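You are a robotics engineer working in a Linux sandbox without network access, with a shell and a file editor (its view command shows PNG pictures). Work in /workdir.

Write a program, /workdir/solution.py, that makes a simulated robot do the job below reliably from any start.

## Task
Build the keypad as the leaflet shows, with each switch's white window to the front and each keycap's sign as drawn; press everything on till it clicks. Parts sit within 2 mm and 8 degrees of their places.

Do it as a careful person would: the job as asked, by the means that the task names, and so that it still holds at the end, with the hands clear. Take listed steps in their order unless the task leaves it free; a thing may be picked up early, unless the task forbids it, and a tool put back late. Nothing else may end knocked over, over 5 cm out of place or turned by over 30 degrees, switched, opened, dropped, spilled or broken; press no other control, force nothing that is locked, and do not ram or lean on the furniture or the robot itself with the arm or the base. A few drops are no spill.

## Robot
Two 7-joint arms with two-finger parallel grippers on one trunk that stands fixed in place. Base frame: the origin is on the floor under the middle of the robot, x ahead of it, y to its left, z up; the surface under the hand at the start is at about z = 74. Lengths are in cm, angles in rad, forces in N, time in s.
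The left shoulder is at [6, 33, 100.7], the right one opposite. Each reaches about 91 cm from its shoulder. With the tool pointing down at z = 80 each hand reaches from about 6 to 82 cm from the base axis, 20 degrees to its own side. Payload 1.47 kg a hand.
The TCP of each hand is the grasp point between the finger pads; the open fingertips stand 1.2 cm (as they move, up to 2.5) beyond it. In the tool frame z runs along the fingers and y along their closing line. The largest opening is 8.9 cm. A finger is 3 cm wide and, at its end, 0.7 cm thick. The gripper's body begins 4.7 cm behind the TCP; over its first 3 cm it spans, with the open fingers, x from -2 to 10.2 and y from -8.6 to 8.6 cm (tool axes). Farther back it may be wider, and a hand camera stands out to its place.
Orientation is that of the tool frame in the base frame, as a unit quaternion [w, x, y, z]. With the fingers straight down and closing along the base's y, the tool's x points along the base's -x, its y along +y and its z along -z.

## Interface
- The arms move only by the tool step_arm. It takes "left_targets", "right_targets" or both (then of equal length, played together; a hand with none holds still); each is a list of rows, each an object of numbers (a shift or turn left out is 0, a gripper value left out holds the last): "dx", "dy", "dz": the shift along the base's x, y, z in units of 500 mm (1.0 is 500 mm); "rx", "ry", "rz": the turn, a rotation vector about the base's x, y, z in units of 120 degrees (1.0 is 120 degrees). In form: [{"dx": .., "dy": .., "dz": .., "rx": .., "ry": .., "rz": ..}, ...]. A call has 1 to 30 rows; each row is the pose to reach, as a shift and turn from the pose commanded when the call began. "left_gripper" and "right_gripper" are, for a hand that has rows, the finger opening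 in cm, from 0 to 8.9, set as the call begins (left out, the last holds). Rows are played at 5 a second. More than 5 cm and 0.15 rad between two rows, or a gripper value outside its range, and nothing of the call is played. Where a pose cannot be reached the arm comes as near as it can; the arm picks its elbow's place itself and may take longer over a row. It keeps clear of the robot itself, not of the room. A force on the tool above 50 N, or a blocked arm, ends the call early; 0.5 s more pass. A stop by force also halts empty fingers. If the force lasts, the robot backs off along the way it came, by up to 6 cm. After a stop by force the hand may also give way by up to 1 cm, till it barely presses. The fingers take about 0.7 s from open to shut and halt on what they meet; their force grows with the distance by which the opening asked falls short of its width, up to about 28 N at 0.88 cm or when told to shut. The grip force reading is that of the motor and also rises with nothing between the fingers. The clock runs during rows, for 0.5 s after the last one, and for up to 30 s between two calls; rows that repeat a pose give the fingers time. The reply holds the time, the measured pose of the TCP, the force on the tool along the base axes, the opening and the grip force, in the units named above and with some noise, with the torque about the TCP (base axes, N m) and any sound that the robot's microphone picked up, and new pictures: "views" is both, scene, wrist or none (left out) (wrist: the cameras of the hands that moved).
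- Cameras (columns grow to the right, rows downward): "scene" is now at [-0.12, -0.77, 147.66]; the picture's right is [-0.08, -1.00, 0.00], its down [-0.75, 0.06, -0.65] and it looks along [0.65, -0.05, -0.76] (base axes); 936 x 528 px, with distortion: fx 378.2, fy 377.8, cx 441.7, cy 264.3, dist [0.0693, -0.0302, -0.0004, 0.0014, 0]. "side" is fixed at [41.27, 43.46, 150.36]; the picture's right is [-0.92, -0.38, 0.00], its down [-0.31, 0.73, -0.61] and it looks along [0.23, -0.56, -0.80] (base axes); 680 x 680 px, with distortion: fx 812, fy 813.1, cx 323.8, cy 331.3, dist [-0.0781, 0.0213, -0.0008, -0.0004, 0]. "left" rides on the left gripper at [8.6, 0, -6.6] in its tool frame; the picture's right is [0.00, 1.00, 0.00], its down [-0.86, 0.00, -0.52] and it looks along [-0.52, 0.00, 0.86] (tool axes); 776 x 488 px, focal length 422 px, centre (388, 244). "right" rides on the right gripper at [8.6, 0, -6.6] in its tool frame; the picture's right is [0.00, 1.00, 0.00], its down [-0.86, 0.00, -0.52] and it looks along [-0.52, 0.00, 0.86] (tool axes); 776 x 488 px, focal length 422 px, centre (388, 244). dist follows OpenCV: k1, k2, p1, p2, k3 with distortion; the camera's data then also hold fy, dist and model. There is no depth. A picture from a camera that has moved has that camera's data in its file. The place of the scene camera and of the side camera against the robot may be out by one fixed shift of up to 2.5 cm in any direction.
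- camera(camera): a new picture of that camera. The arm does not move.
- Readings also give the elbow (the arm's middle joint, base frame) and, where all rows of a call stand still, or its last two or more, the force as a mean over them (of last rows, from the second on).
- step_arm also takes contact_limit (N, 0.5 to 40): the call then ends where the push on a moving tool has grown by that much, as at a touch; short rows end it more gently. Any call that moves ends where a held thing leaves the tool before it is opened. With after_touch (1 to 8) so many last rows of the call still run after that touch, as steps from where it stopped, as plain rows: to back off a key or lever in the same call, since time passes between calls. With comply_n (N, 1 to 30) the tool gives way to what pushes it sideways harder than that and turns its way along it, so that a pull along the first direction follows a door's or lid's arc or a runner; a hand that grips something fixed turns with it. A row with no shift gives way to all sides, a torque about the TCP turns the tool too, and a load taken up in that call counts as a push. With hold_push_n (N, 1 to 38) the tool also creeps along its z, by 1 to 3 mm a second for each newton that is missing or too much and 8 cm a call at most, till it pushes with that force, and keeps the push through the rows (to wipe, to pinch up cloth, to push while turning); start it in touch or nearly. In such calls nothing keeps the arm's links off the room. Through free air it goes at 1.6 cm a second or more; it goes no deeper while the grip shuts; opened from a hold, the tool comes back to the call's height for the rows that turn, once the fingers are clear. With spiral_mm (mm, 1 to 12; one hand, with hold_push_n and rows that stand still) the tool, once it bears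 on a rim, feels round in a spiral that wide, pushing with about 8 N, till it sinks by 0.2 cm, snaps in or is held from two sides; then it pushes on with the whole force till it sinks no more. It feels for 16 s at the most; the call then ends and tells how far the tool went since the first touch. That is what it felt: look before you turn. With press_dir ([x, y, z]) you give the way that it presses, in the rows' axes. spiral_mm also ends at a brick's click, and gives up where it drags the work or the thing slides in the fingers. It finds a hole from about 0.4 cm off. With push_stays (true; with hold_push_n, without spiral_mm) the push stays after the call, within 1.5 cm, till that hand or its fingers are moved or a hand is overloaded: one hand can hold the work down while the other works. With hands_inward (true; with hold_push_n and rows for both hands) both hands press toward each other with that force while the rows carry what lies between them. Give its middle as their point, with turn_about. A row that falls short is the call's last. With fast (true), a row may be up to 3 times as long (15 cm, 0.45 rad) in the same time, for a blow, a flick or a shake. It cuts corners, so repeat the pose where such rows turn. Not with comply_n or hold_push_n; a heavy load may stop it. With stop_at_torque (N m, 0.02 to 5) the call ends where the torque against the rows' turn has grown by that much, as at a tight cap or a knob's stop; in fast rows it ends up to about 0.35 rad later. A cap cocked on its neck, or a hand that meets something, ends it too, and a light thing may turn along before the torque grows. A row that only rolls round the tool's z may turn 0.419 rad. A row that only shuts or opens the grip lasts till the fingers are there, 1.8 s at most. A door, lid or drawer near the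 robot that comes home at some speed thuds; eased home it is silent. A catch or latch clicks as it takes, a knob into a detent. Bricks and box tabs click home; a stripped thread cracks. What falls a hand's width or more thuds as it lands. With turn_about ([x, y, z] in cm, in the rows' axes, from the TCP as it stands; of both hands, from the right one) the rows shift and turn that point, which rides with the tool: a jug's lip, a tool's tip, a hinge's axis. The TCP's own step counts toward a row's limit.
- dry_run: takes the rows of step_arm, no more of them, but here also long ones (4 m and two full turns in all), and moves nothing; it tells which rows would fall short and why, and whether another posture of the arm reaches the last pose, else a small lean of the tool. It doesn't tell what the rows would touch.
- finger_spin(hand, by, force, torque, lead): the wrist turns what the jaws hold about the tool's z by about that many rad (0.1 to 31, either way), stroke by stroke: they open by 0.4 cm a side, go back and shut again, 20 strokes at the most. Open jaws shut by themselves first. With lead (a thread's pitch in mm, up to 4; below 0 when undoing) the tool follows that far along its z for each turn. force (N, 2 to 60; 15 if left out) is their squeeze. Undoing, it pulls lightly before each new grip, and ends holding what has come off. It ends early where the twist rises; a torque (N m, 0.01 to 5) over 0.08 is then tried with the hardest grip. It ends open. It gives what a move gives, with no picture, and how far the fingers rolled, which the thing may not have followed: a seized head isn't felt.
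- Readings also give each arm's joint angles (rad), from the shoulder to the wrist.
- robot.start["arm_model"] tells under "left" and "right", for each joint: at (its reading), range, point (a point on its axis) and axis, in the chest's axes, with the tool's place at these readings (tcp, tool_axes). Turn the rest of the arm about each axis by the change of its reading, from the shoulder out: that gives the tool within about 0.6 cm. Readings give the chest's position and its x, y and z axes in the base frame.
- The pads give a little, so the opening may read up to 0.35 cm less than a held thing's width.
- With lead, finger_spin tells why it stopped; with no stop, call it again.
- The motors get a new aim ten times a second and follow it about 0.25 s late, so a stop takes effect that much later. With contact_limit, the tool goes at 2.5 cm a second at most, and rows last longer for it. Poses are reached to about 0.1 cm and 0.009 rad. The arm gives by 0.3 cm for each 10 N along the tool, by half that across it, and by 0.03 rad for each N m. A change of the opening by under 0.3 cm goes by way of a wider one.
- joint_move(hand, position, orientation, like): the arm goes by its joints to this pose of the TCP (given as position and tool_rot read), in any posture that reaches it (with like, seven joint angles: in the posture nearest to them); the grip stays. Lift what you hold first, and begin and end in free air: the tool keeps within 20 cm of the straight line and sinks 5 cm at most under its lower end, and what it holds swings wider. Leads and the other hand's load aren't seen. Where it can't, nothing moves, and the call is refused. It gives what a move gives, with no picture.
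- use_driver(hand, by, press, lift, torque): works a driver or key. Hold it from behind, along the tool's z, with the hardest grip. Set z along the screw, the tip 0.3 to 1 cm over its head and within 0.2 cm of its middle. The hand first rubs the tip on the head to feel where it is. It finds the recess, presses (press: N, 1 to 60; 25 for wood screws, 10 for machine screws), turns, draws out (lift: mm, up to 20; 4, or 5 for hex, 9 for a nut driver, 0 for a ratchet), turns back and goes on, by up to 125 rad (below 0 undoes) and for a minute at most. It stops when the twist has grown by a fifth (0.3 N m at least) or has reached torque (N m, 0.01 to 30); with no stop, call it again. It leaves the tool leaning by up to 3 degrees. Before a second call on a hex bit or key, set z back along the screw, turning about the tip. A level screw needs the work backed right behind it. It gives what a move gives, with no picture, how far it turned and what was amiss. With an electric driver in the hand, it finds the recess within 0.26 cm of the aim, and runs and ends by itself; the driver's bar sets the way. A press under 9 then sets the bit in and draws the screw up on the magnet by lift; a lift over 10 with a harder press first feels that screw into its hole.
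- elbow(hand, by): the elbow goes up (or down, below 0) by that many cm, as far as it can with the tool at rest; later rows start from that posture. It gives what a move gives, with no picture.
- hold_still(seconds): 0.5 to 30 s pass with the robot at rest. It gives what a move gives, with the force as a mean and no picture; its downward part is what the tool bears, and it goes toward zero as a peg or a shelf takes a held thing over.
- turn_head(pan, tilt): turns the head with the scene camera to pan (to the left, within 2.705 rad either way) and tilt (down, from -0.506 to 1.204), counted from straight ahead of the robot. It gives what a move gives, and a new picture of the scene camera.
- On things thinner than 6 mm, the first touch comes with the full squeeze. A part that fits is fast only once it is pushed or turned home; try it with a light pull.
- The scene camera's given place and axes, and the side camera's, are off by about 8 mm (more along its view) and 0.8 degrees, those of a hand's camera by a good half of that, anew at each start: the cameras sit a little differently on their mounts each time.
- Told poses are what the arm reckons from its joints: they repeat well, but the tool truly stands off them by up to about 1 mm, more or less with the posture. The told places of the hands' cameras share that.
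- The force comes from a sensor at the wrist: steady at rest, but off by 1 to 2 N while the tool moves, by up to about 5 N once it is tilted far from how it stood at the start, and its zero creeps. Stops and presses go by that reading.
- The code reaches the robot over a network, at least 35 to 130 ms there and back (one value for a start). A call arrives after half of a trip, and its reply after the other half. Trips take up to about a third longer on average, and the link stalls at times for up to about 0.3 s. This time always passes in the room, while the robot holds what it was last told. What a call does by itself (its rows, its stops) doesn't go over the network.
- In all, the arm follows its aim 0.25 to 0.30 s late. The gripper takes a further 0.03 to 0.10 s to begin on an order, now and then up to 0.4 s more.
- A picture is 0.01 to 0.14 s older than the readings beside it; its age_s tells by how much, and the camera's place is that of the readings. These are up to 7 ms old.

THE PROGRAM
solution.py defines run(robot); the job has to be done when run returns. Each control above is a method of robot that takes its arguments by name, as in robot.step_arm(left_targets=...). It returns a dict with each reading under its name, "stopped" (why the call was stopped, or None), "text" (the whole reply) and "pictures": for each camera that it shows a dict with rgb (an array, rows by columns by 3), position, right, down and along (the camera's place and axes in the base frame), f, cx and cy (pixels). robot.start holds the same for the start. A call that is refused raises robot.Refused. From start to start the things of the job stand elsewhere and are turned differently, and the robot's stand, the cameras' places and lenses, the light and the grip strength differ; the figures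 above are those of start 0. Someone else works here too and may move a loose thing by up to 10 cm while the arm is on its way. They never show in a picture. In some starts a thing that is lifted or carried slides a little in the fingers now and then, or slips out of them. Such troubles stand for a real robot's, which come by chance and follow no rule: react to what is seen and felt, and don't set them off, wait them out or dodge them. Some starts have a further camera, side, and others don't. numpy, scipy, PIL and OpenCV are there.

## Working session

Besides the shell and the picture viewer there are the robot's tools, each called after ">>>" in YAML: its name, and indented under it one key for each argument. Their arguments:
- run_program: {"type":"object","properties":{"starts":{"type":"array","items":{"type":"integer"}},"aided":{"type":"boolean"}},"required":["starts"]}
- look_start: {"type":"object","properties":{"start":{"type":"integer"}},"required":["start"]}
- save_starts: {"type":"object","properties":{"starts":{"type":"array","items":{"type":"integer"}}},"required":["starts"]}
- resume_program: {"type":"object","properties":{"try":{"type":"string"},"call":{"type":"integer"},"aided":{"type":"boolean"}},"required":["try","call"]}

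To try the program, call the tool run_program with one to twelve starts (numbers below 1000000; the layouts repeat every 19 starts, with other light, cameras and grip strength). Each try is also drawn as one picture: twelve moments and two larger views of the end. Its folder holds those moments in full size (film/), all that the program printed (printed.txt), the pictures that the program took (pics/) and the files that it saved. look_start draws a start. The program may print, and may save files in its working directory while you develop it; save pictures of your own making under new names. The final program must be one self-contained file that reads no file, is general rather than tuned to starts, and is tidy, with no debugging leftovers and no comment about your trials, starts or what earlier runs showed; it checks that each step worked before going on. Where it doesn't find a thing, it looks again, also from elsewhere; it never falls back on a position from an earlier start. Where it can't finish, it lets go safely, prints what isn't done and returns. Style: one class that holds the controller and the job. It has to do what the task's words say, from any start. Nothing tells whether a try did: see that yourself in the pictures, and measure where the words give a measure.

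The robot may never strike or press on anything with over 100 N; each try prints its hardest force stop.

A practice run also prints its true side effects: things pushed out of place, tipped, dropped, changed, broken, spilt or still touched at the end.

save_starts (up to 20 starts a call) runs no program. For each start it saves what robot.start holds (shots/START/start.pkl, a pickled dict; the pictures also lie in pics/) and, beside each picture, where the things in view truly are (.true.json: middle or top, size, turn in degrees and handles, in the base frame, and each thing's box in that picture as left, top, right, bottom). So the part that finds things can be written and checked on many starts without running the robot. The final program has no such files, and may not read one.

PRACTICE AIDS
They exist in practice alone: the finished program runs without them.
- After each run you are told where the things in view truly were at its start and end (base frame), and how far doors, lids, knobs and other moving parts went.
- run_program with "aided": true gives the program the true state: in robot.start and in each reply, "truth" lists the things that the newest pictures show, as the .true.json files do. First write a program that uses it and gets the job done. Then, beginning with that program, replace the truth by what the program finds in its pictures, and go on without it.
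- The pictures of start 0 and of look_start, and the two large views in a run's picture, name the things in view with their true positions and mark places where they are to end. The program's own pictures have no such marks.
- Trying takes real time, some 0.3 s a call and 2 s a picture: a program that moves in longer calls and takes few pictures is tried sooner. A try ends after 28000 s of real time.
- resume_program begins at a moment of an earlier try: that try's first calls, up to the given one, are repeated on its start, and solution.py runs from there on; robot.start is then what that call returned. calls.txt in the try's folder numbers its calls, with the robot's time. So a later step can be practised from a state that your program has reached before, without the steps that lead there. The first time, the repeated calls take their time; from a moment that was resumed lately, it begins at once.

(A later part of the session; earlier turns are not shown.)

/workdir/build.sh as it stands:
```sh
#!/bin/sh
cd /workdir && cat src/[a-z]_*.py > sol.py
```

```bash
cd /workdir && grep -v "stops so far" runs/018_start45/log.txt | awk '$1>=150 && $1<=167' | cut -c1-170; echo; grep -v "stops so far" runs/018_start40/log.txt | awk '$1>=190 && $1<=225' | cut -c1-170; echo;  grep -v "stops so far" runs/018_start32/log.txt | awk '$1>=218 && $1<=240' | cut -c1-220; grep -v "stops so far" runs/018_start45/log.txt | awk '$1>=44 && $1<=54' | cut -c1-170
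```

```text
 152  236.0    in hand 0.80 [-0.00 0.02 -0.02 0.003 0.006 0.000] w 1.40
 152  236.0    follow body [-0.06 0.08 -0.01 -0.000 0.002 0.002] 0.85
 153  237.4       press [0.02 0.03 0.89 -0.006 -0.002 0.007] [0.10 -0.30 -0.10] 
 154  238.3       press [0.03 0.03 0.69 0.003 -0.003 -0.004] [0.10 -0.10 -0.30] 
 155  239.1       press [0.01 0.02 0.37 0.004 -0.002 -0.003] [-0.20 0.00 0.20] 
 156  240.0       press [0.00 0.05 0.27 -0.006 -0.002 0.007] [-1.60 -0.40 2.30] 
 157  240.9       press [-0.10 -0.03 0.02 -0.003 -0.002 0.007] [0.00 0.40 2.00] 
 158  241.7       press [-0.14 -0.02 -0.07 -0.005 -0.003 0.006] [0.50 0.30 4.00] 
 159  242.6       press [-0.15 -0.03 -0.07 -0.003 -0.004 0.005] [-0.80 0.90 8.30] 
 160  243.5       eased [-0.16 -0.05 -0.07 -0.003 -0.002 0.007] [0.10 0.40 2.50] [-0.11 -0.04 -0.41]
 161  244.8       NOTE heard: snap
 163  246.0    in hand 0.61 [0.00 0.00 -0.00 -0.028 -0.049 0.002] w 1.40
 163  246.0    follow body [0.76 -1.15 -0.02 0.000 0.000 0.040] 0.12
 163  246.0 TROUBLE the place for the switch is not where it was
 164  248.2       NOTE heard: pop
 167  257.4    follow body [-0.25 0.18 0.00 0.000 0.000 0.010] 0.86
 167  257.4    follow tray [-0.09 0.06 -0.04 0.000 0.000 -0.000] 0.71
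 167  257.4    follow tray [-0.04 -0.07 -0.01 0.000 -0.000 -0.000] 0.98

 190  257.0       settle [-0.01 -0.03 -0.03 -0.006 0.005 0.003]
 191  258.6    gripped 4.00 [1.70 0.20 0.20] [-0.02 -0.02 -0.02 -0.006 0.005 0.003]
 195  265.7    in hand 0.83 [0.02 0.01 -0.05 -0.006 0.081 0.003] w 4.00
 195  265.7    follow body [-0.16 -0.11 0.04 0.000 0.000 -0.003] 0.68
 197  266.9    in hand 0.82 [0.03 -0.00 -0.03 0.003 0.010 0.001] w 4.00
 197  266.9    follow body [0.00 -0.01 0.00 -0.000 0.000 -0.000] 0.73
 198  268.0       press [-0.06 0.03 1.11 0.001 -0.009 0.002] [0.40 -0.50 0.40] 
 199  268.9       press [0.06 0.03 0.92 0.003 -0.003 0.004] [0.30 0.10 -0.10] 
 200  269.9       press [0.04 0.00 0.67 -0.005 -0.001 0.001] [1.50 0.20 0.90] 
 201  270.8       press [0.11 0.02 0.58 -0.003 -0.001 0.001] [1.30 0.40 3.20] 
 202  271.6       press [0.16 0.04 0.12 -0.005 0.001 0.001] [1.50 0.90 -0.20] 
 203  272.4       NOTE heard: snap
 203  272.4       press [0.14 0.05 0.05 -0.003 0.001 0.001] [0.90 0.20 2.80] CLICK
 204  273.2       eased [0.15 0.06 0.01 -0.005 0.001 0.001] [-0.10 -0.10 1.10] [0.04 -0.01 -0.13]
 205  274.2       NOTE heard: pop
 205  274.2       let go [0.15 0.05 -0.00 -0.005 0.001 0.001] [1.10 -0.10 -0.30] 4.87
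 209  281.9    follow body [0.15 -0.03 -0.03 -0.000 0.001 -0.001] 0.85
 209  281.9    follow tray [0.07 -0.15 -0.03 -0.000 0.000 -0.006] 0.97
 209  281.9    seat shows screen 0.78 [0.01 0.03 0.02]
 211  283.4    follow body [0.04 0.01 0.02 -0.000 0.001 0.001] 0.87
 212  284.9       press [-0.01 -0.02 1.13 0.000 -0.004 0.000] [0.20 -0.30 0.00] 
 213  285.7       press [-0.01 -0.02 0.91 0.000 -0.004 0.000] [0.00 -0.20 0.00] 
 214  286.5       press [-0.06 -0.01 0.61 0.002 -0.004 0.000] [-0.20 -0.30 0.20] 
 215  287.3       press [0.02 0.00 0.41 0.002 -0.004 0.000] [0.20 0.10 -0.20] 
 216  288.1       press [-0.00 -0.01 0.24 -0.006 -0.002 0.001] [0.20 -0.20 0.30] 
 217  288.9       NOTE heard: snap
 217  288.9       press [0.02 0.00 0.01 -0.006 -0.004 -0.001] [0.90 -0.80 1.80] CLICK
 218  289.8       eased [-0.01 0.02 -0.00 -0.006 0.000 0.001] [0.30 -0.60 2.30] [0.00 0.00 0.00]
 219  291.0 ==== seat 9 cpu 43.06
 219  291.0 plan red keycap right cost 0.90 from [52.72 -14.85 74.69] 0.01 to [59.95 -4.67 77.06] 0.00 leans 0.01 0.00 own 0.68
 221  294.6    seen 0.98 [-0.09 -0.19 -0.01 -0.000 -0.000 -0.001]
 223  297.0       settle [0.00 0.02 -0.01 0.003 -0.002 0.000]
 224  298.1    gripped 1.76 [0.90 -0.10 0.50] [-0.01 0.03 -0.00 0.003 -0.002 0.000]

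 218  303.0 ==== seat 8 cpu 52.06
 220  306.3    follow tray [-0.01 0.01 -0.01 0.000 -0.000 0.006] 0.92
 222  310.7    follow body [-0.03 0.03 -0.03 0.000 0.000 0.001] 0.72
 223  314.5       NOTE left hand out of reach, approached as far as the arm can: row 14 (row 14: joint 1 at its end (1 is at the shoulder); short by 0.2 cm and 0.087 rad)
 224  315.3       NOTE left hand out of reach, approached as far as the arm can: row 1 (row 1: joint 1 at its end (1 is at the shoulder); short by 1.9 cm and 0.0 rad)
 229  329.7    follow tray [0.00 0.02 0.00 0.000 0.000 -0.004] 0.96
 229  329.7    examined screen 0.95 3 [73.65 4.39 75.30] was [73.64 4.37 75.30] tilt 25.71
 229  329.7 plan screen left cost 5.22 from [73.63 4.45 75.16] 25.71 to [50.87 5.70 75.21] 26.57 leans 19.29 18.43 own 0.59
 231  350.2    seen 0.93 [0.02 0.01 0.02 -0.001 -0.000 -0.002]
 233  352.8       settle [0.06 0.06 0.00 0.002 -0.001 -0.003]
 234  354.4    gripped 4.00 [0.20 0.00 0.00] [0.05 0.05 -0.01 0.002 -0.001 -0.003]
 238  361.5    in hand 0.98 [-0.02 0.01 -0.04 0.008 0.023 -0.000] w 4.00
 239  362.7       press [-0.03 0.05 1.04 0.001 -0.000 0.000] [0.30 -0.10 -0.50] 
 240  363.5       press [-0.04 0.02 0.83 0.001 -0.000 0.000] [-0.10 -0.20 -0.40] 
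  44   76.2       NOTE heard: snap
  44   76.2       press [0.01 0.03 -0.00 -0.000 -0.002 -0.000] [0.30 -0.50 4.50] CLICK
  45   77.1       eased [0.01 0.03 -0.00 -0.002 -0.002 -0.000] [1.80 -1.80 2.60] [-0.03 -0.00 -0.14]
  46   78.2       let go [-0.06 0.08 -0.17 -0.002 -0.000 -0.000] [-0.40 0.50 1.30] 2.24
  47   79.5 ==== seat 1 cpu 26.57
  47   79.5 plan switch left cost 1.43 from [61.69 18.61 75.80] 0.02 to [59.98 -0.28 76.44] 0.00 leans 0.02 0.00 own 0.87
  49   83.1    follow tray [-0.02 -0.01 -0.04 -0.000 0.000 -0.001] 0.78
  49   83.1    seen 0.84 [0.01 0.00 -0.00 -0.001 -0.001 -0.010]
  51   85.8       settle [-0.04 0.01 -0.01 0.006 -0.001 -0.004]
  52   86.9    gripped 1.40 [1.90 0.40 0.80] [0.02 -0.00 0.05 0.006 -0.004 -0.004]
  54   90.0       NOTE stopped in row 7 (left hand): the held thing left the tool; the commanded pose is now the measured one
  54   90.0 TROUBLE the part slipped out of the fingers
```

```bash
cd /workdir && ls && wc -l src/*.py && cat strip.py && cat go.sh
```

```text
__pycache__
ba0.pkl
ba0.py
ba1.pkl
ba1.py
build.sh
cal17.pkl
cals.pkl
cases
dev.py
drops.pkl
ed.py
final.py
g_body.pkl
go.sh
inhand.pkl
kin.py
lib.py
old
pics
replay.py
runs
shots
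sol.py
solution.py
src
start0
strip.py
t1.py
t_a35.py
t_b37.py
t_body.py
t_cal.py
t_cand.py
t_cases.py
t_col.py
t_crop.py
t_crowd.py
t_drop.py
t_drop2.py
t_drop3.py
t_drop4.py
t_drop5.py
t_feat.py
t_find.py
t_hand.py
t_hand0.py
t_hit.py
t_hit2.py
t_hs.py
t_k16.py
t_knob.py
t_knob2.py
t_lad.py
t_map.py
t_maps.py
t_maps2.py
t_maps3.py
t_margin.py
t_mat.py
t_multi.py
t_own.py
t_parts.py
t_press.py
t_push.py
t_reach.py
t_refit.py
t_reg.py
t_route.py
t_scr.py
t_scr2.py
t_scr3.py
t_scr4.py
t_st.py
t_surv.py
t_tint.py
t_w18.py
t_w18c.py
tools.py
v
vdev.py
x_drop.py
  139 src/a_geometry.py
  135 src/b_parts.py
  170 src/c_vision.py
  262 src/d_finding.py
  248 src/e_planning.py
  788 src/f_robot.py
  113 src/z_dev.py
 1855 total
"""strip.py: builds the final solution.py from src/ without the development lines"""
import glob,re
text=''.join(open(f).read() for f in sorted(glob.glob('/workdir/src/[a-y]_*.py')))
lines=[re.sub(r'#F ','',l) for l in text.split('\n') if not l.rstrip().endswith('#D')]
open('/workdir/final.py','w').write('\n'.join(lines))
print(len(lines),'lines; longest',max(map(len,lines)))
#!/bin/sh
# go.sh [extra python line]: builds, installs as solution.py and archives under the next run number
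cd /workdir && ./build.sh && cp sol.py solution.py && echo "$1" >> solution.py && python -c "import solution" && n=$(ls runs | cut -c1-3 | sort -n | tail -1) && n=$(printf %03d $(expr $n + 1)) && cp solution.py old/sol_$n.py && echo next run $n && date
```

```bash
cd /workdir && cat src/f_robot.py | sed -n 1,520p
```

```text
# ---------------------------------------------------------------- the robot

EASY_POSTURE = [0.58, 0.4, -0.3, 1.36, 0.19, 1.64, -2.87]
OPEN = 8.9
TOLERANCE = [0.2, 0.2, 8 * DEG]
TIME_LIMIT = 6000

# How well a part's pose is known: roughly, from one clear view of it upright, from three sides.
GUESSED, SEEN, EXAMINED = range(3)


class KeypadBuilder:
    """Finds the kit, then fills the body's seats in the leaflet's order.

    A step that does not work out raises RuntimeError.  The robot then frees its hands, looks
    again and plans anew.
    """

    def __init__(self, robot):
        self.robot, self.state, self.snaps = robot, robot.start, 0
        self.hands = [Record(name=name, side=side, held=None, parked=False, mount=np.zeros(6), gain=1)
                      for name, side in (("left", 1), ("right", -1))]
        for hand in self.hands:
            hand.camera = inverse(self.tool(hand)) @ self.camera_pose(robot.start["pictures"][hand.name])
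        self.ground = np.full(MAP_SIZE, TABLE, "f4")
        self.obstacles = np.zeros(MAP_SIZE, "f4")
        self.body = self.tray = None
        self.fixtures, self.parts, self.failed_tools, self.blanks = [], [], [], []
        order = [(SWITCHES, place) for place in HOLES] + [(SCREENS, SCREEN_PLACE)]
        order += [(CAPS[k], HOLES[k]) for k in (3, 2, 1, 0, 7, 6, 5, 4)] + [(KNOBS, place) for place in SHAFTS]
        self.seats = [Record(kind=kind, own=shift([*place, kind.seat_height]), part=None, askew=False)
                      for kind, place in order]

    # ------------------------------------------------------------ moving

    def call(self, control, **arguments):
        """Uses a control, and keeps count of the parts that snapped in and did not pop out again."""
        try:
            reply = getattr(self.robot, control)(**arguments)
        except self.robot.Refused as refusal:
            raise RuntimeError(f"{control} was refused: {refusal}") from refusal
        self.state = {**self.state, **reply}
        heard = " ".join(line for line in reply["text"].splitlines() if line.startswith("heard"))
        self.snaps += heard.count("snap") - heard.count("pop")

    def tool(self, hand):
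        w, *vector = self.state[hand.name + "_tool_rot"]
        return shift(self.state[hand.name + "_position"]) @ turn(Rotation.from_quat([*vector, w]).as_rotvec())

    def force(self, hand):
        return np.array(self.state[hand.name + "_force"])

    def width(self, hand):
        return self.state[hand.name + "_gripper_width"]

    def play(self, hand, poses, opening=None, **options):
        """Moves through the poses; returns whether the hand got through them without a stop."""
        if opening is not None:
            options[hand.name + "_gripper"] = float(opening)
        for k in range(0, len(poses), 22):
            start = self.tool(hand)
            steps = [difference(start, pose) / np.repeat([50, 120 * DEG], 3) for pose in poses[k:k + 22]]
            rows = [dict(zip(("dx", "dy", "dz", "rx", "ry", "rz"), step.tolist())) for step in steps]
            self.call("step_arm", **{hand.name + "_targets": rows}, **options)
            if hand.held and self.width(hand) < hand.held.grip.width - 0.5:
                self.forget(hand.held.part)
                hand.held = None
                raise RuntimeError("the part slipped out of the fingers")
            if "passed its limit" in self.state["text"]:
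                raise RuntimeError(f"the {hand.name} hand ran into something")
            if self.state["stopped"] or "out of reach" in self.state["text"]:
                return False
        return True

    def go(self, hand, goal, stride, **options):
        return self.play(hand, route(hand.side, [self.tool(hand), goal], stride), **options)

    def set_fingers(self, hand, opening):
        self.play(hand, [self.tool(hand)], opening)

    def travel(self, hand, goal, opening=None):
        """Goes to a pose; an arm that has wound itself up on the way is unwound and tries again."""
        hand.parked = False
        for last_try in (False, True):
            arrived = self.play(hand, self.way(hand, goal, opening) + [goal], opening)
            if arrived and length(difference(self.tool(hand), goal) * np.repeat([1, 10], 3)) < 0.8:
                return
            if last_try or self.state["stopped"]:
                raise RuntimeError(f"the {hand.name} hand did not get where it was sent")
            tool, home = self.tool(hand), np.array([50, 16 * hand.side, TABLE + 26])
            for at in ([*origin(tool)[:2], home[2]], home):
                self.go(hand, placed(self.tool(hand), np.array(at)), 3.0)
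            self.unwind(hand, shift(home) @ attitude(0.6 * hand.side, 0))

    def way(self, hand, goal, opening):
        """The tool poses of the way to a goal that needs the least lift over the room."""
        start, width = self.tool(hand), self.width(hand)
        points = hand_points(*sorted([width, opening or width]))
        if hand.held:
            points = np.vstack([points, moved(hand.held.pose, hand.held.part.kind.shape.points)])
        heights, ways = widened(self.heights(hand.held and hand.held.part), 0.6), []
        stride = 3.0 if hand.held else 4.5
        aside = (origin(start) + origin(goal)) / 2 - 9 * X
        for detour, vias in ((0, []), (2, [placed(start, origin(goal))]), (2, [placed(goal, origin(start))]),
                             (4, [placed(start, aside), placed(goal, aside)])):
            path = np.array([start, *route(hand.side, [start, *vias, goal], 1.0)])
            level = max((path[:, 2, 3] - clearance(heights, path, points)).max() + 0.9, path[:, 2, 3].min())
            corners = [shift(max(level - pose[2, 3], 0) * Z) @ pose for pose in (start, *vias, goal)]
            path = route(hand.side, [start, *corners, goal], stride)
            ways.append((level + detour + 50 * max(0.3 - posture(hand.side, np.array(path))[0].min(), 0), path))
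        return min(ways, key=first)[1]

    def park(self, hand):
        if not hand.parked:
            self.travel(hand, shift([42, 33 * hand.side, TABLE + 29]) @ attitude(0.6 * hand.side, 0))
            hand.parked = True

    def make_room_for(self, hand):
        self.park(self.hands[hand.side > 0])

    def unwind(self, hand, pose):
        """Goes to a high pose by the joints, so that elbow and wrist are in an easy posture."""
        *vector, w = Rotation.from_matrix(pose[:3, :3]).as_quat().tolist()
        self.call("joint_move", hand=hand.name, position=origin(pose).tolist(), orientation=[w, *vector],
                  like=EASY_POSTURE)

    # ------------------------------------------------------------ seeing

    @staticmethod
    def camera_pose(picture):
        axes = np.column_stack([picture[name] for name in ("right", "down", "along")])
        return shift(picture["position"]) @ turn(Rotation.from_matrix(axes).as_rotvec())

    def look(self, hand):
        self.call("camera", camera=hand.name)
        picture = self.state["pictures"][hand.name]
        told = self.camera_pose(picture)
        view = Record(hand=hand, raw=picture["rgb"], f=picture["f"], told=told, width=self.width(hand),
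                      centre=np.array([picture["cx"], picture["cy"]]) - 0.5, tool=told @ inverse(hand.camera))
        return self.corrected(view)

    @staticmethod
    def corrected(view):
        """The view with its camera's mounting error and colour cast taken out."""
        view.pose, view.rgb = view.told @ nudged(SAME, view.hand.mount), view.raw.astype("f4") * view.hand.gain
        view.hidden = cover(view, [(shape, view.tool @ pose) for pose in finger_poses(view.width)
                                   for shape in (FINGER, KNUCKLE)])
        return view

    def look_at(self, hand, target, distance, winding, pitch=10 * DEG):
        """Looks at a point from a free pose near that distance, winding of the wrist and pitch."""
        bearing = posture(hand.side, shift(target) @ attitude(0, 0))[2] - np.pi
        options = grid(np.arange(-6, 7) * 0.25, np.arange(-30, 21, 10) * DEG, [1, 1.2, 1.5])
        tools = []
        for aside, lean, scale in options:
            tool = attitude(bearing + hand.side * (winding + aside), lean)
            tools.append(shift(target - moved(tool @ hand.camera, distance * scale * Z)) @ tool)
        tools = np.array(tools)
        cost = strain(hand.side, tools) + abs(options - [0, pitch, 1]) @ [1, 1.5, 2]
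        cost[clearance(widened(self.heights(), 1.5), tools, hand_points(0, OPEN)) < 4] = np.inf
        if not np.isfinite(cost.min()):
            raise RuntimeError("there is no free place to look from")
        self.travel(hand, tools[np.argmin(cost)], None if hand.held else OPEN)
        return self.look(hand)

    def things(self, parts):
        """The posed models of the fixtures and these parts."""
        return ([(fixture.shape, fixture.pose) for fixture in self.fixtures]
                + [(part.kind.shape, part.pose) for part in parts])

    def heights(self, without=None):
        others = [part for part in self.parts if part is not without]
        return stamped(np.maximum(self.ground, self.obstacles), self.things(others))

    def floor(self):
        """The heights of everything that a part may lie on."""
        return stamped(self.ground, self.things([]))

    def lying_parts(self):
        return [part for part in self.parts if not any(hand.held and hand.held.part is part for hand in self.hands)]

    def riders(self, fixture):
        """The parts that sit on a fixture."""
        half = fixture.shape.points.max(0)[:2]
        return [part for part in self.lying_parts()
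                if (abs(origin(inverse(fixture.pose) @ part.pose)[:2]) < half).all()]

    def follow(self, fixture, view, radius=0):
        """Measures a fixture's pose anew, if need be searching that far round; its parts go with it."""
        riders = self.riders(fixture)
        things = [(fixture.shape, SAME)] + [(part.kind.shape, inverse(fixture.pose) @ part.pose) for part in riders]
        sigmas = [0.5, 0.5, 0.1, 0.002, 0.002, 0.05]
        pose, share = fit([view], things, fixture.pose, sigmas, (16, 6, 3, 2))
        if share < 0.55 and radius:
            seeds = [nudged(fixture.pose, np.r_[0, 0, 0, angle * Z]) for angle in np.arange(-9, 10) * 5 * DEG]
            pose = recognise([view], things, seeds, area(radius, 0.22), sigmas)[1]
            pose, share = fit([view], things, pose, sigmas)
        log("   follow", "body" if fixture is self.body else "tray", difference(fixture.pose, pose), share)  #D
        if share < 0.45:
            return False
        pose = levelled(pose)
        for part in riders:
            part.pose = pose @ inverse(fixture.pose) @ part.pose
        fixture.pose = pose
        return True

    def survey(self):
        """Finds the body, calibrates the hand cameras on it, and maps the bench."""
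        for ahead in (48, 40, 56):
            views = [view for hand in self.hands for view in self.sweep(hand, ahead)]
            for hand, own in zip(self.hands, (views[:2], views[4:6])):
                hand.mount, hand.gain = np.zeros(6), white_balance(np.vstack([view.raw for view in own]))
                hand.mount = mount_from_fingers(self.corrected(own[0]))
            downward = [self.corrected(view) for view in views[:2] + views[4:6]]
            score, body = self.find_fixture(BODY, downward, [ahead + 12, 0, TABLE + MAT_HEIGHT + BODY_HEIGHT])
            log("body", score, difference(SAME, body))  #D
            if score > 0.55:
                break
        else:
            raise RuntimeError("the keypad's body is not to be seen")
        self.body, measured = Record(shape=BODY, pose=body), []
        self.fixtures = [self.body]
        for hand in self.hands:
            self.make_room_for(hand)
            own = [view for view in downward if view.hand is hand]
            own += [self.look_at(hand, origin(body), 21, winding) for winding in (0.5, 2.0)]
            hand.mount, pose, shares = calibrate(own, hand.mount, body)
            log("calibrated", hand.name, hand.mount, difference(SAME, pose), shares)  #D
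            measured.append(difference(SAME, pose) * [1, 1, 1, 0, 0, 1])
            views += own[2:]
        self.body.pose = nudged(SAME, np.mean(measured, axis=0))
        self.map_bench([self.corrected(view) for view in views])

    def map_bench(self, views):
        """Finds the mat, the tray, the screen's holder, the parts and what is in the way."""
        downward, mat = views[:2] + views[4:6], self.body.pose[2, 3] - BODY_HEIGHT
        self.ground = stamped(np.full(MAP_SIZE, mat - MAT_HEIGHT, "f4"), [find_mat(downward, self.body.pose)])
        self.fixtures = [self.body]
        for shape, height in ((TRAY, TRAY_HEIGHT), (HOLDER, 0.95)):
            score, pose = self.find_fixture(shape, downward, [*origin(self.body.pose)[:2], mat + height])
            log("fixture", score, difference(SAME, pose))  #D
            if score > 0.55:
                self.fixtures.append(Record(shape=shape, pose=pose))
        self.tray = next((fixture for fixture in self.fixtures if fixture.shape is TRAY), None)
        self.map_obstacles(views[:8])
        self.notice(downward, thorough=False)
        self.notice(views, thorough=True)
        self.map_obstacles(views[:8])

    def map_obstacles(self, views):
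        """Maps from stereo pairs whatever is not part of the kit."""
        views = [masked(view, self.things(self.parts)) for view in views]
        self.obstacles = obstacle_map(np.vstack(list(map(stereo, views[::2], views[1::2]))), self.floor())

    def sweep(self, hand, ahead):
        """Two stereo pairs from high up: one looking down, one looking ahead."""
        views = []
        for aside, pitch in ((12, 12), (19, 12), (17, -22), (11, -22)):
            tool = attitude(0.1 * hand.side, pitch * DEG)
            tool = shift([ahead, aside * hand.side, TABLE + 36] - origin(tool @ hand.camera)) @ tool
            if views:
                self.travel(hand, tool, OPEN)
            else:
                self.unwind(hand, tool)
                self.play(hand, [tool], OPEN)
            views.append(self.look(hand))
        return views

    @staticmethod
    def find_fixture(shape, views, near):
        seeds, best = turned_about([SAME], near, 48), (0.0, SAME)
        for view in views:
            if best[0] < 0.8:
                found = recognise([view], [(shape, SAME)], seeds, area(30, 0.2), [0.5, 0.5, 0.3, 0.003, 0.003, 0.1])
                best = max(best, found, key=first)
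        return best[0], levelled(best[1])

    def notice(self, views, thorough):
        """Searches the views for the parts that are not known yet; the surest finds come first."""
        for kinds in (KINDS[:-1], [KNOBS]):
            found = []
            for view, least in [*product(views, [0.8]), (None, 0.33 if thorough else 0.6)]:
                for kind in filter(self.missing, kinds if view else ()):
                    found += self.candidates(view, kind, thorough or kind is SCREENS)
                for score, part in sorted(found, key=first, reverse=True):
                    if score > least and self.missing(part.kind) and self.is_vacant(middle_of(part)):
                        log("   noticed", part.kind.name, score, part.trust, difference(SAME, part.pose))  #D
                        self.parts.append(part)
                        patch = widened(stamped(0 * self.ground, [(part.kind.shape, part.pose)]), 1.3)
                        self.obstacles[self.obstacles < patch + 1.5] = 0

    def candidates(self, view, kind, thorough):
        """What in a view may be a missing part, with its score; what was a blank before counts less."""
        floor, support, room = self.floor(), stamped(self.ground, self.things(self.lying_parts())), self.heights()
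        levels = np.arange(support.max(), support.min() - 0.1, -0.1)
        view = masked(view, [(part.kind.shape, part.pose) for part in self.lying_parts()
                             if part.kind is kind or not part.seated])
        top = overhead(view, np.array([*view.pose[:2, 3] + 10 * view.pose[:2, 2], levels[-1] + 1.7]), 42, 5)
        count = self.missing(kind) + 3
        spots = blobs(top, kind.colour, 1.5 if kind is SWITCHES else 3, count)
        if kind is KNOBS:
            spots = np.vstack([discs(top, 5.5, count + 3), spots])
        elif kind is SWITCHES and thorough:
            spots = np.vstack([spots, blobs(top, np.array(BLACK), 3, count)])
        for spot in spots:
            ray = np.array([on_level(top, spot, level + 0.9) for level in levels]) - 0.9 * Z
            at = ray[np.argmax(ray[:, 2] - 0.1 <= support[cells(ray)])]
            at[2] = support[cells(at)]
            sight = np.linspace(at + 4 * Z, origin(view.pose), 60)
            reach = length([at[0], abs(at[1])] - SHOULDER[:2])
            if reach < 84 and (sight[:, 2] > room[cells(sight)]).all():
                doubt = 0.1 * (not in_view(view, at + Z, int(12 * kind.shape.radius)))
                doubt += 0.2 * sum(other is kind and length(blank - at) < 2 for other, blank in self.blanks)
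                score, pose = identify([view], kind, turned_about([SAME], at, 1 if kind is KNOBS else 24), kind.sliding)
                plain = score - doubt > 0.68 and at[2] == floor[cells(at)] and kind is not SCREENS
                if thorough and score < 0.78:
                    other = identify([view], kind, turned_about(kind.likely, at, 18), TUMBLING)
                    if other[0] > score + 0.03:
                        score, pose, plain = *other, False
                yield score - doubt, Record(kind=kind, pose=pose, seated=False, trust=SEEN if plain else GUESSED)

    @staticmethod
    def loose(kind, parts):
        return [part for part in parts if part.kind is kind and not part.seated]

    def forget(self, part):
        self.parts = [other for other in self.parts if other is not part]

    def missing(self, kind):
        return kind.count - sum(part.kind is kind for part in self.parts)

    def is_vacant(self, points):
        return np.all([length(middle_of(part) - points) > 0.9 for part in self.lying_parts()], axis=0)

    def overlook(self, target, *stance):
        """Looks at a place with the nearer hand and follows the fixtures that it sees."""
        hand = next((hand for hand in self.hands if hand.held), self.hands[int(target[1] < 0)])
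        self.make_room_for(hand)
        view = self.look_at(hand, target, *stance)
        if hand.held:
            view = masked(view, [(hand.held.part.kind.shape, view.tool @ hand.held.pose)])
        for fixture in self.fixtures:
            if in_view(view, origin(fixture.pose)):
                self.follow(fixture, view, 13)
        return view

    def review(self, target, distance, winding):
        """Looks at a place, and brings all that is known about it up to date."""
        view = self.overlook(target, distance, winding)
        for part in self.lying_parts():
            if not part.seated and part.trust != GUESSED and in_view(view, origin(part.pose)):
                if not self.confirm(part, view, 0.5):
                    log("   gone", part.kind.name, origin(part.pose))  #D
                    self.forget(part)
        self.notice([view], thorough=True)

    @staticmethod
    def confirm(part, view, least):
        """Whether the view shows a part near its known place with that score; corrects its pose."""
        seeds = [part.pose]
        if part.trust == SEEN and part.kind is not KNOBS:
            seeds += turned_about([SAME], origin(part.pose))
        score, pose = identify([view], part.kind, seeds, part.kind.sliding)
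        if least > 0.5: log("   seen", score, difference(part.pose, pose))  #D
        found = score > least - 0.14 * (part.kind is KNOBS)
        if found:
            part.pose = pose
        return found

    def examine(self, part):
        """Looks at a part from three sides to learn how it lies; forgets it if it is not there."""
        at, views = middle_of(part), []
        for winding in np.array([0.5, 2.3, 4.1]) + 0.6 * (len(self.blanks) % 3):
            with suppress(RuntimeError):
                views.append(self.overlook(at, 17, winding, 0))
        self.forget(part)
        twins = [(other.kind.shape, other.pose) for other in self.lying_parts() if other.kind is part.kind]
        views = [masked(view, twins) for view in views]
        room, spots = self.heights(), at + area(1.8, lifts=np.arange(-2, 2.6, 0.15))
        highest = widened(room, 1.2) + 0.4 + 0.6 * part.kind.shape.radius
        spots = spots[(spots[:, 2] > room[cells(spots)]) & (spots[:, 2] < highest[cells(spots)]) & self.is_vacant(spots)]
        if views and len(spots):
            score, part.pose = identify(views, part.kind, turned_about(part.kind.any_way, at, 16), TUMBLING, spots - at, 16)
            log("   examined", part.kind.name, score, len(views), middle_of(part), "was", at, "tilt", tilt(part.pose) / DEG)  #D
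            if score > 0.48 and self.is_vacant(middle_of(part)):
                part.trust = EXAMINED
                self.parts.append(part)
                return
        self.blanks.append((part.kind, at))

    def examine_guesses(self, kind):
        for part in self.loose(kind, self.lying_parts()):
            if part.trust == GUESSED:
                self.examine(part)

    def search_for(self, kind):
        """Looks over the bench from several sides until all parts of a kind are known."""
        places = [(0, 0), (-3, -14), (-3, 14), (-14, 0), (10, 0), (8, -22), (8, 22), (-14, -22), (-14, 22)]
        self.examine_guesses(kind)
        for winding, place in product((0.6, 2.0), places):
            if self.missing(kind):
                with suppress(RuntimeError):
                    self.review(origin(self.body.pose) + [*place, -BODY_HEIGHT], 27, winding)
                self.examine_guesses(kind)

    # ------------------------------------------------------------ planning

    def next_parts(self, kind):
        """The parts of a kind to choose from; one that lies on the body has to go first."""
        parts = self.loose(kind, self.riders(self.body)) or self.loose(kind, self.parts)
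        if not parts:
            raise RuntimeError(f"no {kind.name} is to be seen")
        return parts

    def plan(self, seat):
        """The next leg toward filling a seat, if there is one: part, hand, grasp and where to put it."""
        kind, parts = seat.kind, self.next_parts(seat.kind)
        own_costs = np.concatenate([one.costs for one in kind.grips])
        tools = np.vstack([one.tools for one in kind.grips])
        grips = [one for one in kind.grips for _ in one.costs]

        def judged(places, without):
            heights = self.heights(without)
            heights = widened(heights, 0.1), widened(heights, 0.3)
            for place in places:
                place.costs = grasp_costs(kind.grips, place.pose, heights, steepest) + self.bad_experience(place.pose, tools)
            return places

        alone, most_tilt = parts[0] if len(parts) == 1 else None, max(tilt(part.pose) for part in parts) + 0.35
        for steepest, bound in ((32 * DEG, 3.5), (71 * DEG, np.inf)):
            sources = [source for part in parts for source in judged(
                [Record(part=part, turn=spin, pose=part.pose @ spin) for spin in kind.turns], part)]
            goals = judged([self.place_on(self.body, seat.own @ spin) for spin in kind.turns], alone)
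            stops = judged(self.resting_places(kind, alone, most_tilt), alone) if bound == np.inf else []
            cost, source, arm, grasp, end = first_leg(own_costs, sources, goals, stops)
            if cost < bound:
                log("plan", kind.name, self.hands[arm].name, "cost", cost, "from", origin(source.pose), tilt(source.pose) / DEG,  #D
                    "to", origin(end.pose), tilt(end.pose) / DEG, "leans",  #D
                    *[tilt(p.pose @ tools[grasp] @ turn(np.pi * X)) / DEG for p in (source, end)], "own", own_costs[grasp])  #D
                return Record(part=source.part, hand=self.hands[arm], grip=grips[grasp], grasp=source.turn @ tools[grasp],
                              end=self.place_on(end.base, end.own @ inverse(source.turn)))
        return None

    def bad_experience(self, pose, grasps):
        """A cost for each arm on the grasps that lead to tool poses like those that did not work."""
        costs = np.zeros((2, len(grasps)))
        for hand, failed in self.failed_tools:
            apart = length((grasps - inverse(pose) @ failed)[:, :3].reshape(-1, 12) * ([3, 3, 3, 0.7] * 3))
            costs[int(hand.side < 0)] += 2 * np.exp(-apart ** 2)
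        return costs

    @staticmethod
    def place_on(base, own):
        return Record(base=base, own=own, pose=base.pose @ own if base else own)

    def free_spot(self, without):
        """The roomiest place on the mat that both hands reach."""
        mat = np.median(self.ground[self.ground > self.ground.min()])
        uneven = abs(self.heights(without) - mat) > 0.05
        room = ndimage.distance_transform_edt(~uneven[::3, ::3]) * 3 * CELL
        spots = MAP_CORNER + grid(*map(np.arange, room.shape)) * 3 * CELL
        reach = np.maximum(*[length(spots - SHOULDER[:2] * [1, side]) for side in (1, -1)])
        return np.r_[spots[np.argmin(np.maximum(reach - 66, 0) - 3 * np.minimum(room.ravel(), 4.5) + 0.01 * reach)], mat]

    def resting_places(self, kind, without, most_tilt):
        """Where a part can be put down between two grasps: on the free mat, or in the tray."""
        poses = [pose for pose in kind.rests if tilt(pose) < most_tilt]
        places = [self.place_on(None, pose) for pose in turned_about(poses, self.free_spot(without), 8)]
        heights = widened(self.heights(without), 0.9)
        for pocket in POCKETS if kind is SWITCHES and self.tray else ():
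            if heights[cells(moved(self.tray.pose, [*pocket, 0]))] < self.tray.pose[2, 3] + 0.1:
                places += [self.place_on(self.tray, own) for own in turned_about([SAME], [*pocket, 0], 4)]
        return places

    # ------------------------------------------------------------ handling

    def settle_at(self, hand, goal):
        """Feels its way down to a pose and makes up for what the arm fell short by."""
        self.go(hand, goal, 0.5, contact_limit=4)
        for _ in range(2):
            off = difference(self.tool(hand), goal)
            log("      settle", -off)  #D
            if self.state["stopped"] or abs(off[:3]).max() < 0.08:
                break
            self.play(hand, [nudged(self.tool(hand), 0.7 * off)], contact_limit=4)
        return self.tool(hand)[2, 3] < goal[2, 3] + 0.18

    def take(self, leg):
        """Picks up the leg's part; returns False if it lies otherwise than planned."""
        hand, part = leg.hand, leg.part
        self.make_room_for(hand)
        self.travel(hand, raised(part.pose @ leg.grasp, 3.0), leg.grip.opening)
        view, planned = self.look(hand), part.pose
        if self.tray and any(rider is part for rider in self.riders(self.tray)):
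            self.follow(self.tray, view)
        if not self.confirm(part, view, 0.6) and part.trust != EXAMINED:
            part.trust = GUESSED
            return False
        change, tool = difference(planned, part.pose), part.pose @ leg.grasp
        room = clearance(widened(self.heights(part), 0.1), tool[None], leg.grip.points)[0]
        if length(change[:3]) > 0.35 or length(change[3:]) > 7 * DEG or room < -0.05:
            log("   replan", change, room)  #D
            return False
        self.go(hand, raised(tool, 1.6), 1.5)
        if not self.settle_at(hand, tool):
            raise RuntimeError(f"a finger met something beside the {part.kind.name}")
        held = inverse(self.tool(hand)) @ part.pose
        self.set_fingers(hand, 0)
        log("   gripped", self.width(hand), self.force(hand), difference(tool, self.tool(hand)))  #D
        if not leg.grip.width - 0.2 < self.width(hand) < leg.grip.widest + 0.1:
            self.set_fingers(hand, leg.grip.opening)
            raise RuntimeError(f"the fingers did not close properly on the {part.kind.name}")
        held[1, 3] = inverse(leg.grasp)[1, 3]
        hand.held = Record(part=part, pose=held, grip=leg.grip)
        self.go(hand, shift(2.4 * Z) @ self.tool(hand), 0.8)
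        return True

    def measure_hold(self, hand, view):
```

```bash
cd /workdir && cat src/f_robot.py | sed -n 520,790p
```

```text
    def measure_hold(self, hand, view):
        """Finds how the part sits in the fingers, where it may have swung or slid."""
        held, best = hand.held, (0.0, SAME)
        for swing, slide in product((0, -0.3, 0.3, -0.6, 0.6), (0, 0.35)):
            if best[0] < 0.55:
                guess = view.tool @ nudged(held.pose, np.array([0, 0, slide, 0, swing, 0]))
                pose, share = fit([view], [(held.part.kind.shape, SAME)], guess,
                                  [0.12, 0.05, 0.12, 0.06, 0.08, 0.02], (20, 8, 3, 3, 2), view.tool)
                best = max(best, (share - 0.08 * bool(swing or slide), inverse(view.tool) @ pose), key=first)
        log("   in hand", best[0], difference(held.pose, best[1]), "w", self.width(hand))  #D
        if best[0] > 0.4:
            held.pose = best[1]
        return best[0] > 0.4

    def aim(self, hand, place):
        """Hovers over a place and measures the held part against it; returns the tool's goal."""
        held, kind = hand.held, hand.held.part.kind
        hover = shift((kind.entry + 0.9) * Z)
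        goal = self.place_on(place.base, place.own).pose @ inverse(held.pose)
        for _ in range(4):
            if length(difference(self.tool(hand), hover @ goal)[:3]) > 1.5:
                self.travel(hand, shift(1.5 * Z) @ hover @ goal)
            if not self.go(hand, hover @ goal, 0.5, contact_limit=5):
                raise RuntimeError(f"something is in the way of the {kind.name}")
            view = self.look(hand)
            if not self.measure_hold(hand, view) and place.base:
                raise RuntimeError(f"the {kind.name} does not sit in the fingers as it should")
            if place.base and not self.follow(place.base, masked(view, [(kind.shape, view.tool @ held.pose)]), 1.5):
                raise RuntimeError(f"the place for the {kind.name} is not where it was")
            goal = self.place_on(place.base, place.own).pose @ inverse(held.pose)
            room = clearance(self.heights(held.part), goal[None], held.grip.points)[0]
            if place.base and (room < -0.2 or posture(hand.side, hover @ goal)[0] < 0.2):
                raise RuntimeError(f"the {kind.name} cannot be put in with this hold")
            off = difference(hover @ goal, view.tool)
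            if length(off[:2]) < 0.35 and length(off[3:]) < 3 * DEG:
                break
        return goal

    def press(self, hand, goal, entry, push):
        """Lowers the tool toward its goal till a part snaps or it pushes that hard, then eases off.

        In touch it gives way sideways and makes up for the arm's bending outward.  Returns how
        far above the goal the tool got.
        """
        rest, snaps, bent = self.force(hand), self.snaps, np.zeros(3)
        self.go(hand, shift((entry + 0.4) * Z) @ goal, 0.5, contact_limit=5)
        for _ in range(30):
            tool, force = self.tool(hand), self.force(hand) - rest
            above = tool[2, 3] - goal[2, 3]
            log("      press", difference(goal, tool), force, "CLICK" * (self.snaps > snaps))  #D
            astray = above < -0.8 or length(force[:2]) > 8 or length(difference(tool, goal)[:2]) > 0.7
            if self.snaps > snaps or force[2] > push or astray:
                break
            if length(force) < 1.2:
                self.play(hand, [nudged(tool, 0.4 * difference(tool, shift((above - 0.6) * Z) @ goal))])
            else:
                inward = unit(SHOULDER[:2] * [1, hand.side] - tool[:2, 3]) * 0.08 * (force[2] > 1.5)
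                step = np.r_[0.05 * force[:2] + inward, -0.25]
                self.play(hand, [shift(step) @ tool])
                bent += step + origin(tool) - origin(self.tool(hand))
        self.play(hand, [shift(-bent) @ self.tool(hand)])
        log("      eased", difference(goal, self.tool(hand)), self.force(hand) - rest, bent)  #D
        return above

    def put(self, hand, place):
        """Lowers the held part into its place and lets go.

        A part that stays on the rim, or does not snap into the body, is lifted and tried again
        a little to each side.
        """
        held, entry, latches = hand.held, hand.held.part.kind.entry, place.base is self.body
        for tries, aside in enumerate([0 * X, X, -X, Y, -Y, 0 * X, X + Y, -X - Y, X - Y, Y - X]):
            goal, snaps = shift(0.12 * aside) @ self.aim(hand, place), self.snaps
            high = self.press(hand, goal, entry, 7 if latches else 2) - entry
            if self.snaps > snaps or not place.base or high < -0.17 and (tries > 4 or not latches):
                break
            if high > 0.35:
                raise RuntimeError(f"something is in the way of the {held.part.kind.name}")
            self.go(hand, shift((entry + 0.9) * Z) @ goal, 0.5)
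        else:
            raise RuntimeError(f"the {held.part.kind.name} would not go in")
        held.part.pose, hand.held = self.place_on(place.base, place.own).pose, None
        held.part.trust = SEEN if place.base else GUESSED
        self.set_fingers(hand, held.grip.opening - 0.1)
        log("      let go", difference(goal, self.tool(hand)), self.force(hand), self.width(hand))  #D
        self.go(hand, raised(self.tool(hand), 3.0), 1.0)

    def set_down(self, hand, anywhere):
        """Puts the held part in the best place that its present grasp allows."""
        held, kind = hand.held, hand.held.part.kind
        places = [place for place in self.resting_places(kind, held.part, np.pi) if not (anywhere and place.base)]
        poses = np.array([place.pose for place in places])
        tools = poses @ inverse(held.pose)
        cost = strain(hand.side, tools) + 3 * (1 + tools[:, 2, 2]) - poses[:, 2, 2]
        cost += 10 * np.maximum(-clearance(widened(self.heights(held.part), 0.1), tools, held.grip.points), 0)
        self.put(hand, places[np.argmin(cost)])

    def free_hands(self):
        for hand, anywhere in product(self.hands, (False, True)):
            if hand.held:
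                with suppress(RuntimeError):
                    self.set_down(hand, anywhere)

    def thumb(self, part, push):
        """Presses on the top of a part with the shut fingertips."""
        tools = fingertip_poses(origin(part.pose) + part.kind.shape.points[:, 2].max() * Z)
        room = clearance(widened(self.heights(part), 0.1), tools, hand_points(0, 0))
        costs = np.array([strain(hand.side, tools) + hand.parked + 4 * (1 + tools[:, 2, 2])
                          + 8 * np.maximum(0.25 - room, 0) for hand in self.hands])
        arm, best = np.unravel_index(np.argmin(costs), costs.shape)
        hand, hover = self.hands[arm], shift(2.5 * Z) @ tools[best]
        self.make_room_for(hand)
        self.travel(hand, hover, 0)
        was = origin(part.pose)
        self.follow(self.body, self.look(hand))
        self.press(hand, shift(origin(part.pose) - was) @ tools[best], part.kind.entry, push)
        self.go(hand, hover, 1.0)

    def shove(self, part):
        """Pushes a part that no grasp suits to a roomier place with the shut fingertips."""
        push = best_push(moved(part.pose, part.kind.shape.points),
                         widened(self.heights(part), 0.1), widened(self.heights(), 0.1))
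        if not push:
            raise RuntimeError(f"no hand can get at the {part.kind.name}")
        hand, start, stroke = self.hands[push[0]], *push[1:]
        log("shove", hand.name, part.kind.name, origin(part.pose), stroke, start[:3, 2], origin(start))  #D
        self.make_room_for(hand)
        self.travel(hand, raised(start, 2.5), 0)
        self.settle_at(hand, start)
        self.go(hand, shift(stroke) @ self.tool(hand), 0.5, contact_limit=4)
        self.go(hand, shift(-0.3 * unit(stroke) + 3 * Z) @ self.tool(hand), 1.0)
        self.forget(part)
        self.review(origin(part.pose) + 0.6 * stroke, 22, 0.6)

    # ------------------------------------------------------------ the job

    def misfit(self, seat, pose):
        """How far a pose is from a seat: sideways, upward and in its turn."""
        off = difference(self.body.pose @ seat.own, pose)
        return np.array([length(off[:2]), off[2], tilt(pose) if seat.kind is KNOBS else length(off[3:])])

    def shows(self, view, seat, limits):
        """Whether the view shows the right part in a seat, within these limits of misfit."""
        pose, share = fit([view], [(seat.kind.shape, SAME)], self.body.pose @ seat.own,
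                          [0.05, 0.05, 0.4, 0.05, 0.05, 0.1], (10, 5, 3, 2))
        log("   seat shows", seat.kind.name, share, self.misfit(seat, pose))  #D
        return share > 0.4 and (self.misfit(seat, pose) < limits).all()

    def secure(self, seat, part):
        """Sees to it that the part standing in a seat has snapped in, and none beside it has popped."""
        seated = sorted((other for other in self.parts if other.seated),
                        key=lambda other: length(origin(other.pose) - origin(part.pose)))
        for target, push in [(part, 12), (part, 20), *product(seated[:3], [12]), (part, 28), (None, 0)]:
            if self.snaps > len(seated):
                break
            limits = [0.25, seat.kind.entry + 0.15, 10 * DEG] if target else TOLERANCE
            if not self.shows(self.overlook(origin(part.pose), 19, 0.6), seat, limits):
                part.trust, seat.askew = GUESSED, True
                return
            if target:
                self.thumb(target, push)
        self.snaps = len(seated) + 1
        part.pose, part.seated, seat.part = self.body.pose @ seat.own, True, part

    def fill(self, seat):
        """Makes one move toward filling a seat."""
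        self.free_hands()
        self.examine_guesses(seat.kind)
        if not self.loose(seat.kind, self.parts):
            self.search_for(seat.kind)
        if seat.askew or not self.standing_in(seat):
            seat.askew = False
            self.bring(seat)
        for part in self.standing_in(seat):
            self.secure(seat, part)

    def standing_in(self, seat):
        return [part for part in self.loose(seat.kind, self.lying_parts()) if part.trust != GUESSED
                and (self.misfit(seat, part.pose) < [0.25, seat.kind.entry + 0.15, 10 * DEG]).all()]

    def bring(self, seat):
        """Carries a part to a seat or to a stop on the way; one that cannot be gripped is pushed."""
        leg = self.plan(seat)
        if not leg:
            part = self.next_parts(seat.kind)[0]
            (self.shove if part.trust == EXAMINED else self.examine)(part)
            return
        try:
            if self.take(leg):
                self.put(leg.hand, leg.end)
        except RuntimeError as trouble:
            print(f"{trouble}; looking again")
            log("TROUBLE", trouble)  #D
            leg.part.trust = GUESSED
            self.back_off(leg.hand)
            self.search_for(seat.kind)

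    def back_off(self, hand):
        """Leaves a pose that gave trouble, so that later plans shun it, and looks at the place."""
        tool = self.tool(hand)
        self.failed_tools.append((hand, tool))
        self.go(hand, raised(tool, 2.5), 1.0)
        self.overlook(origin(self.body.pose), 24, 0.6)
        self.review(np.r_[moved(tool, 2.4 * Z)[:2], TABLE + 1.5], 24, 0.6 + 0.7 * ((len(self.failed_tools) - 1) % 3))

    def start_over(self, kind, back):
        """Forgets the loose parts of a kind and maps the bench anew from that far before the body."""
        self.free_hands()
        for part in self.loose(kind, self.lying_parts()):
            self.forget(part)
        self.blanks = []
        self.overlook(origin(self.body.pose), 27, 0.6)
        for hand in self.hands:
            self.park(hand)
        self.map_bench([view for hand in self.hands for view in self.sweep(hand, self.body.pose[0, 3] - back)])

    def finish(self, seat):
        """Keeps at a seat till it is filled or the attempts are used up."""
        attempts = 0
        while not seat.part:
            attempts += 1
            if attempts > 32 or self.state["t"] > TIME_LIMIT:
                raise RuntimeError(f"the {seat.kind.name} could not be fitted")
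            try:
                if attempts % 8 == 0:
                    self.start_over(seat.kind, 13 + attempts / 4)
                self.fill(seat)
            except RuntimeError as trouble:
                print(f"{trouble}; mapping the bench again")
                log("BIG TROUBLE", trouble)  #D
                attempts |= 7

    def inspect(self):
        """Looks the keypad over, and reopens the seats that show a fault from two sides."""
        faulty = self.seats[len(HOLES):]
        for winding in (0.6, 2.0):
            if faulty:
                view = self.overlook(origin(self.body.pose), 21, winding)
                faulty = [seat for seat in faulty if not self.shows(view, seat, TOLERANCE)]
        for seat in faulty:
            seat.part.seated, seat.part.trust, seat.part = False, GUESSED, None
        return not faulty

    def assemble(self):
        if not self.body:  #D
            self.survey()  #D
        #F self.survey()
        for _ in range(3):
            for seat in self.seats:
                checkpoint(self, seat)  #D
                self.finish(seat)
            if self.inspect():
                break

    def build(self):
        try:
            self.assemble()
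        except RuntimeError as trouble:
            print(trouble)
        self.free_hands()
        for hand in self.hands:
            with suppress(RuntimeError):
                self.park(hand)
        left = [seat.kind.name for seat in self.seats if not seat.part]
        print("Not in place: " + ", ".join(left) if left else "The keypad is built.")


def run(robot):
    KeypadBuilder(robot).build()
```

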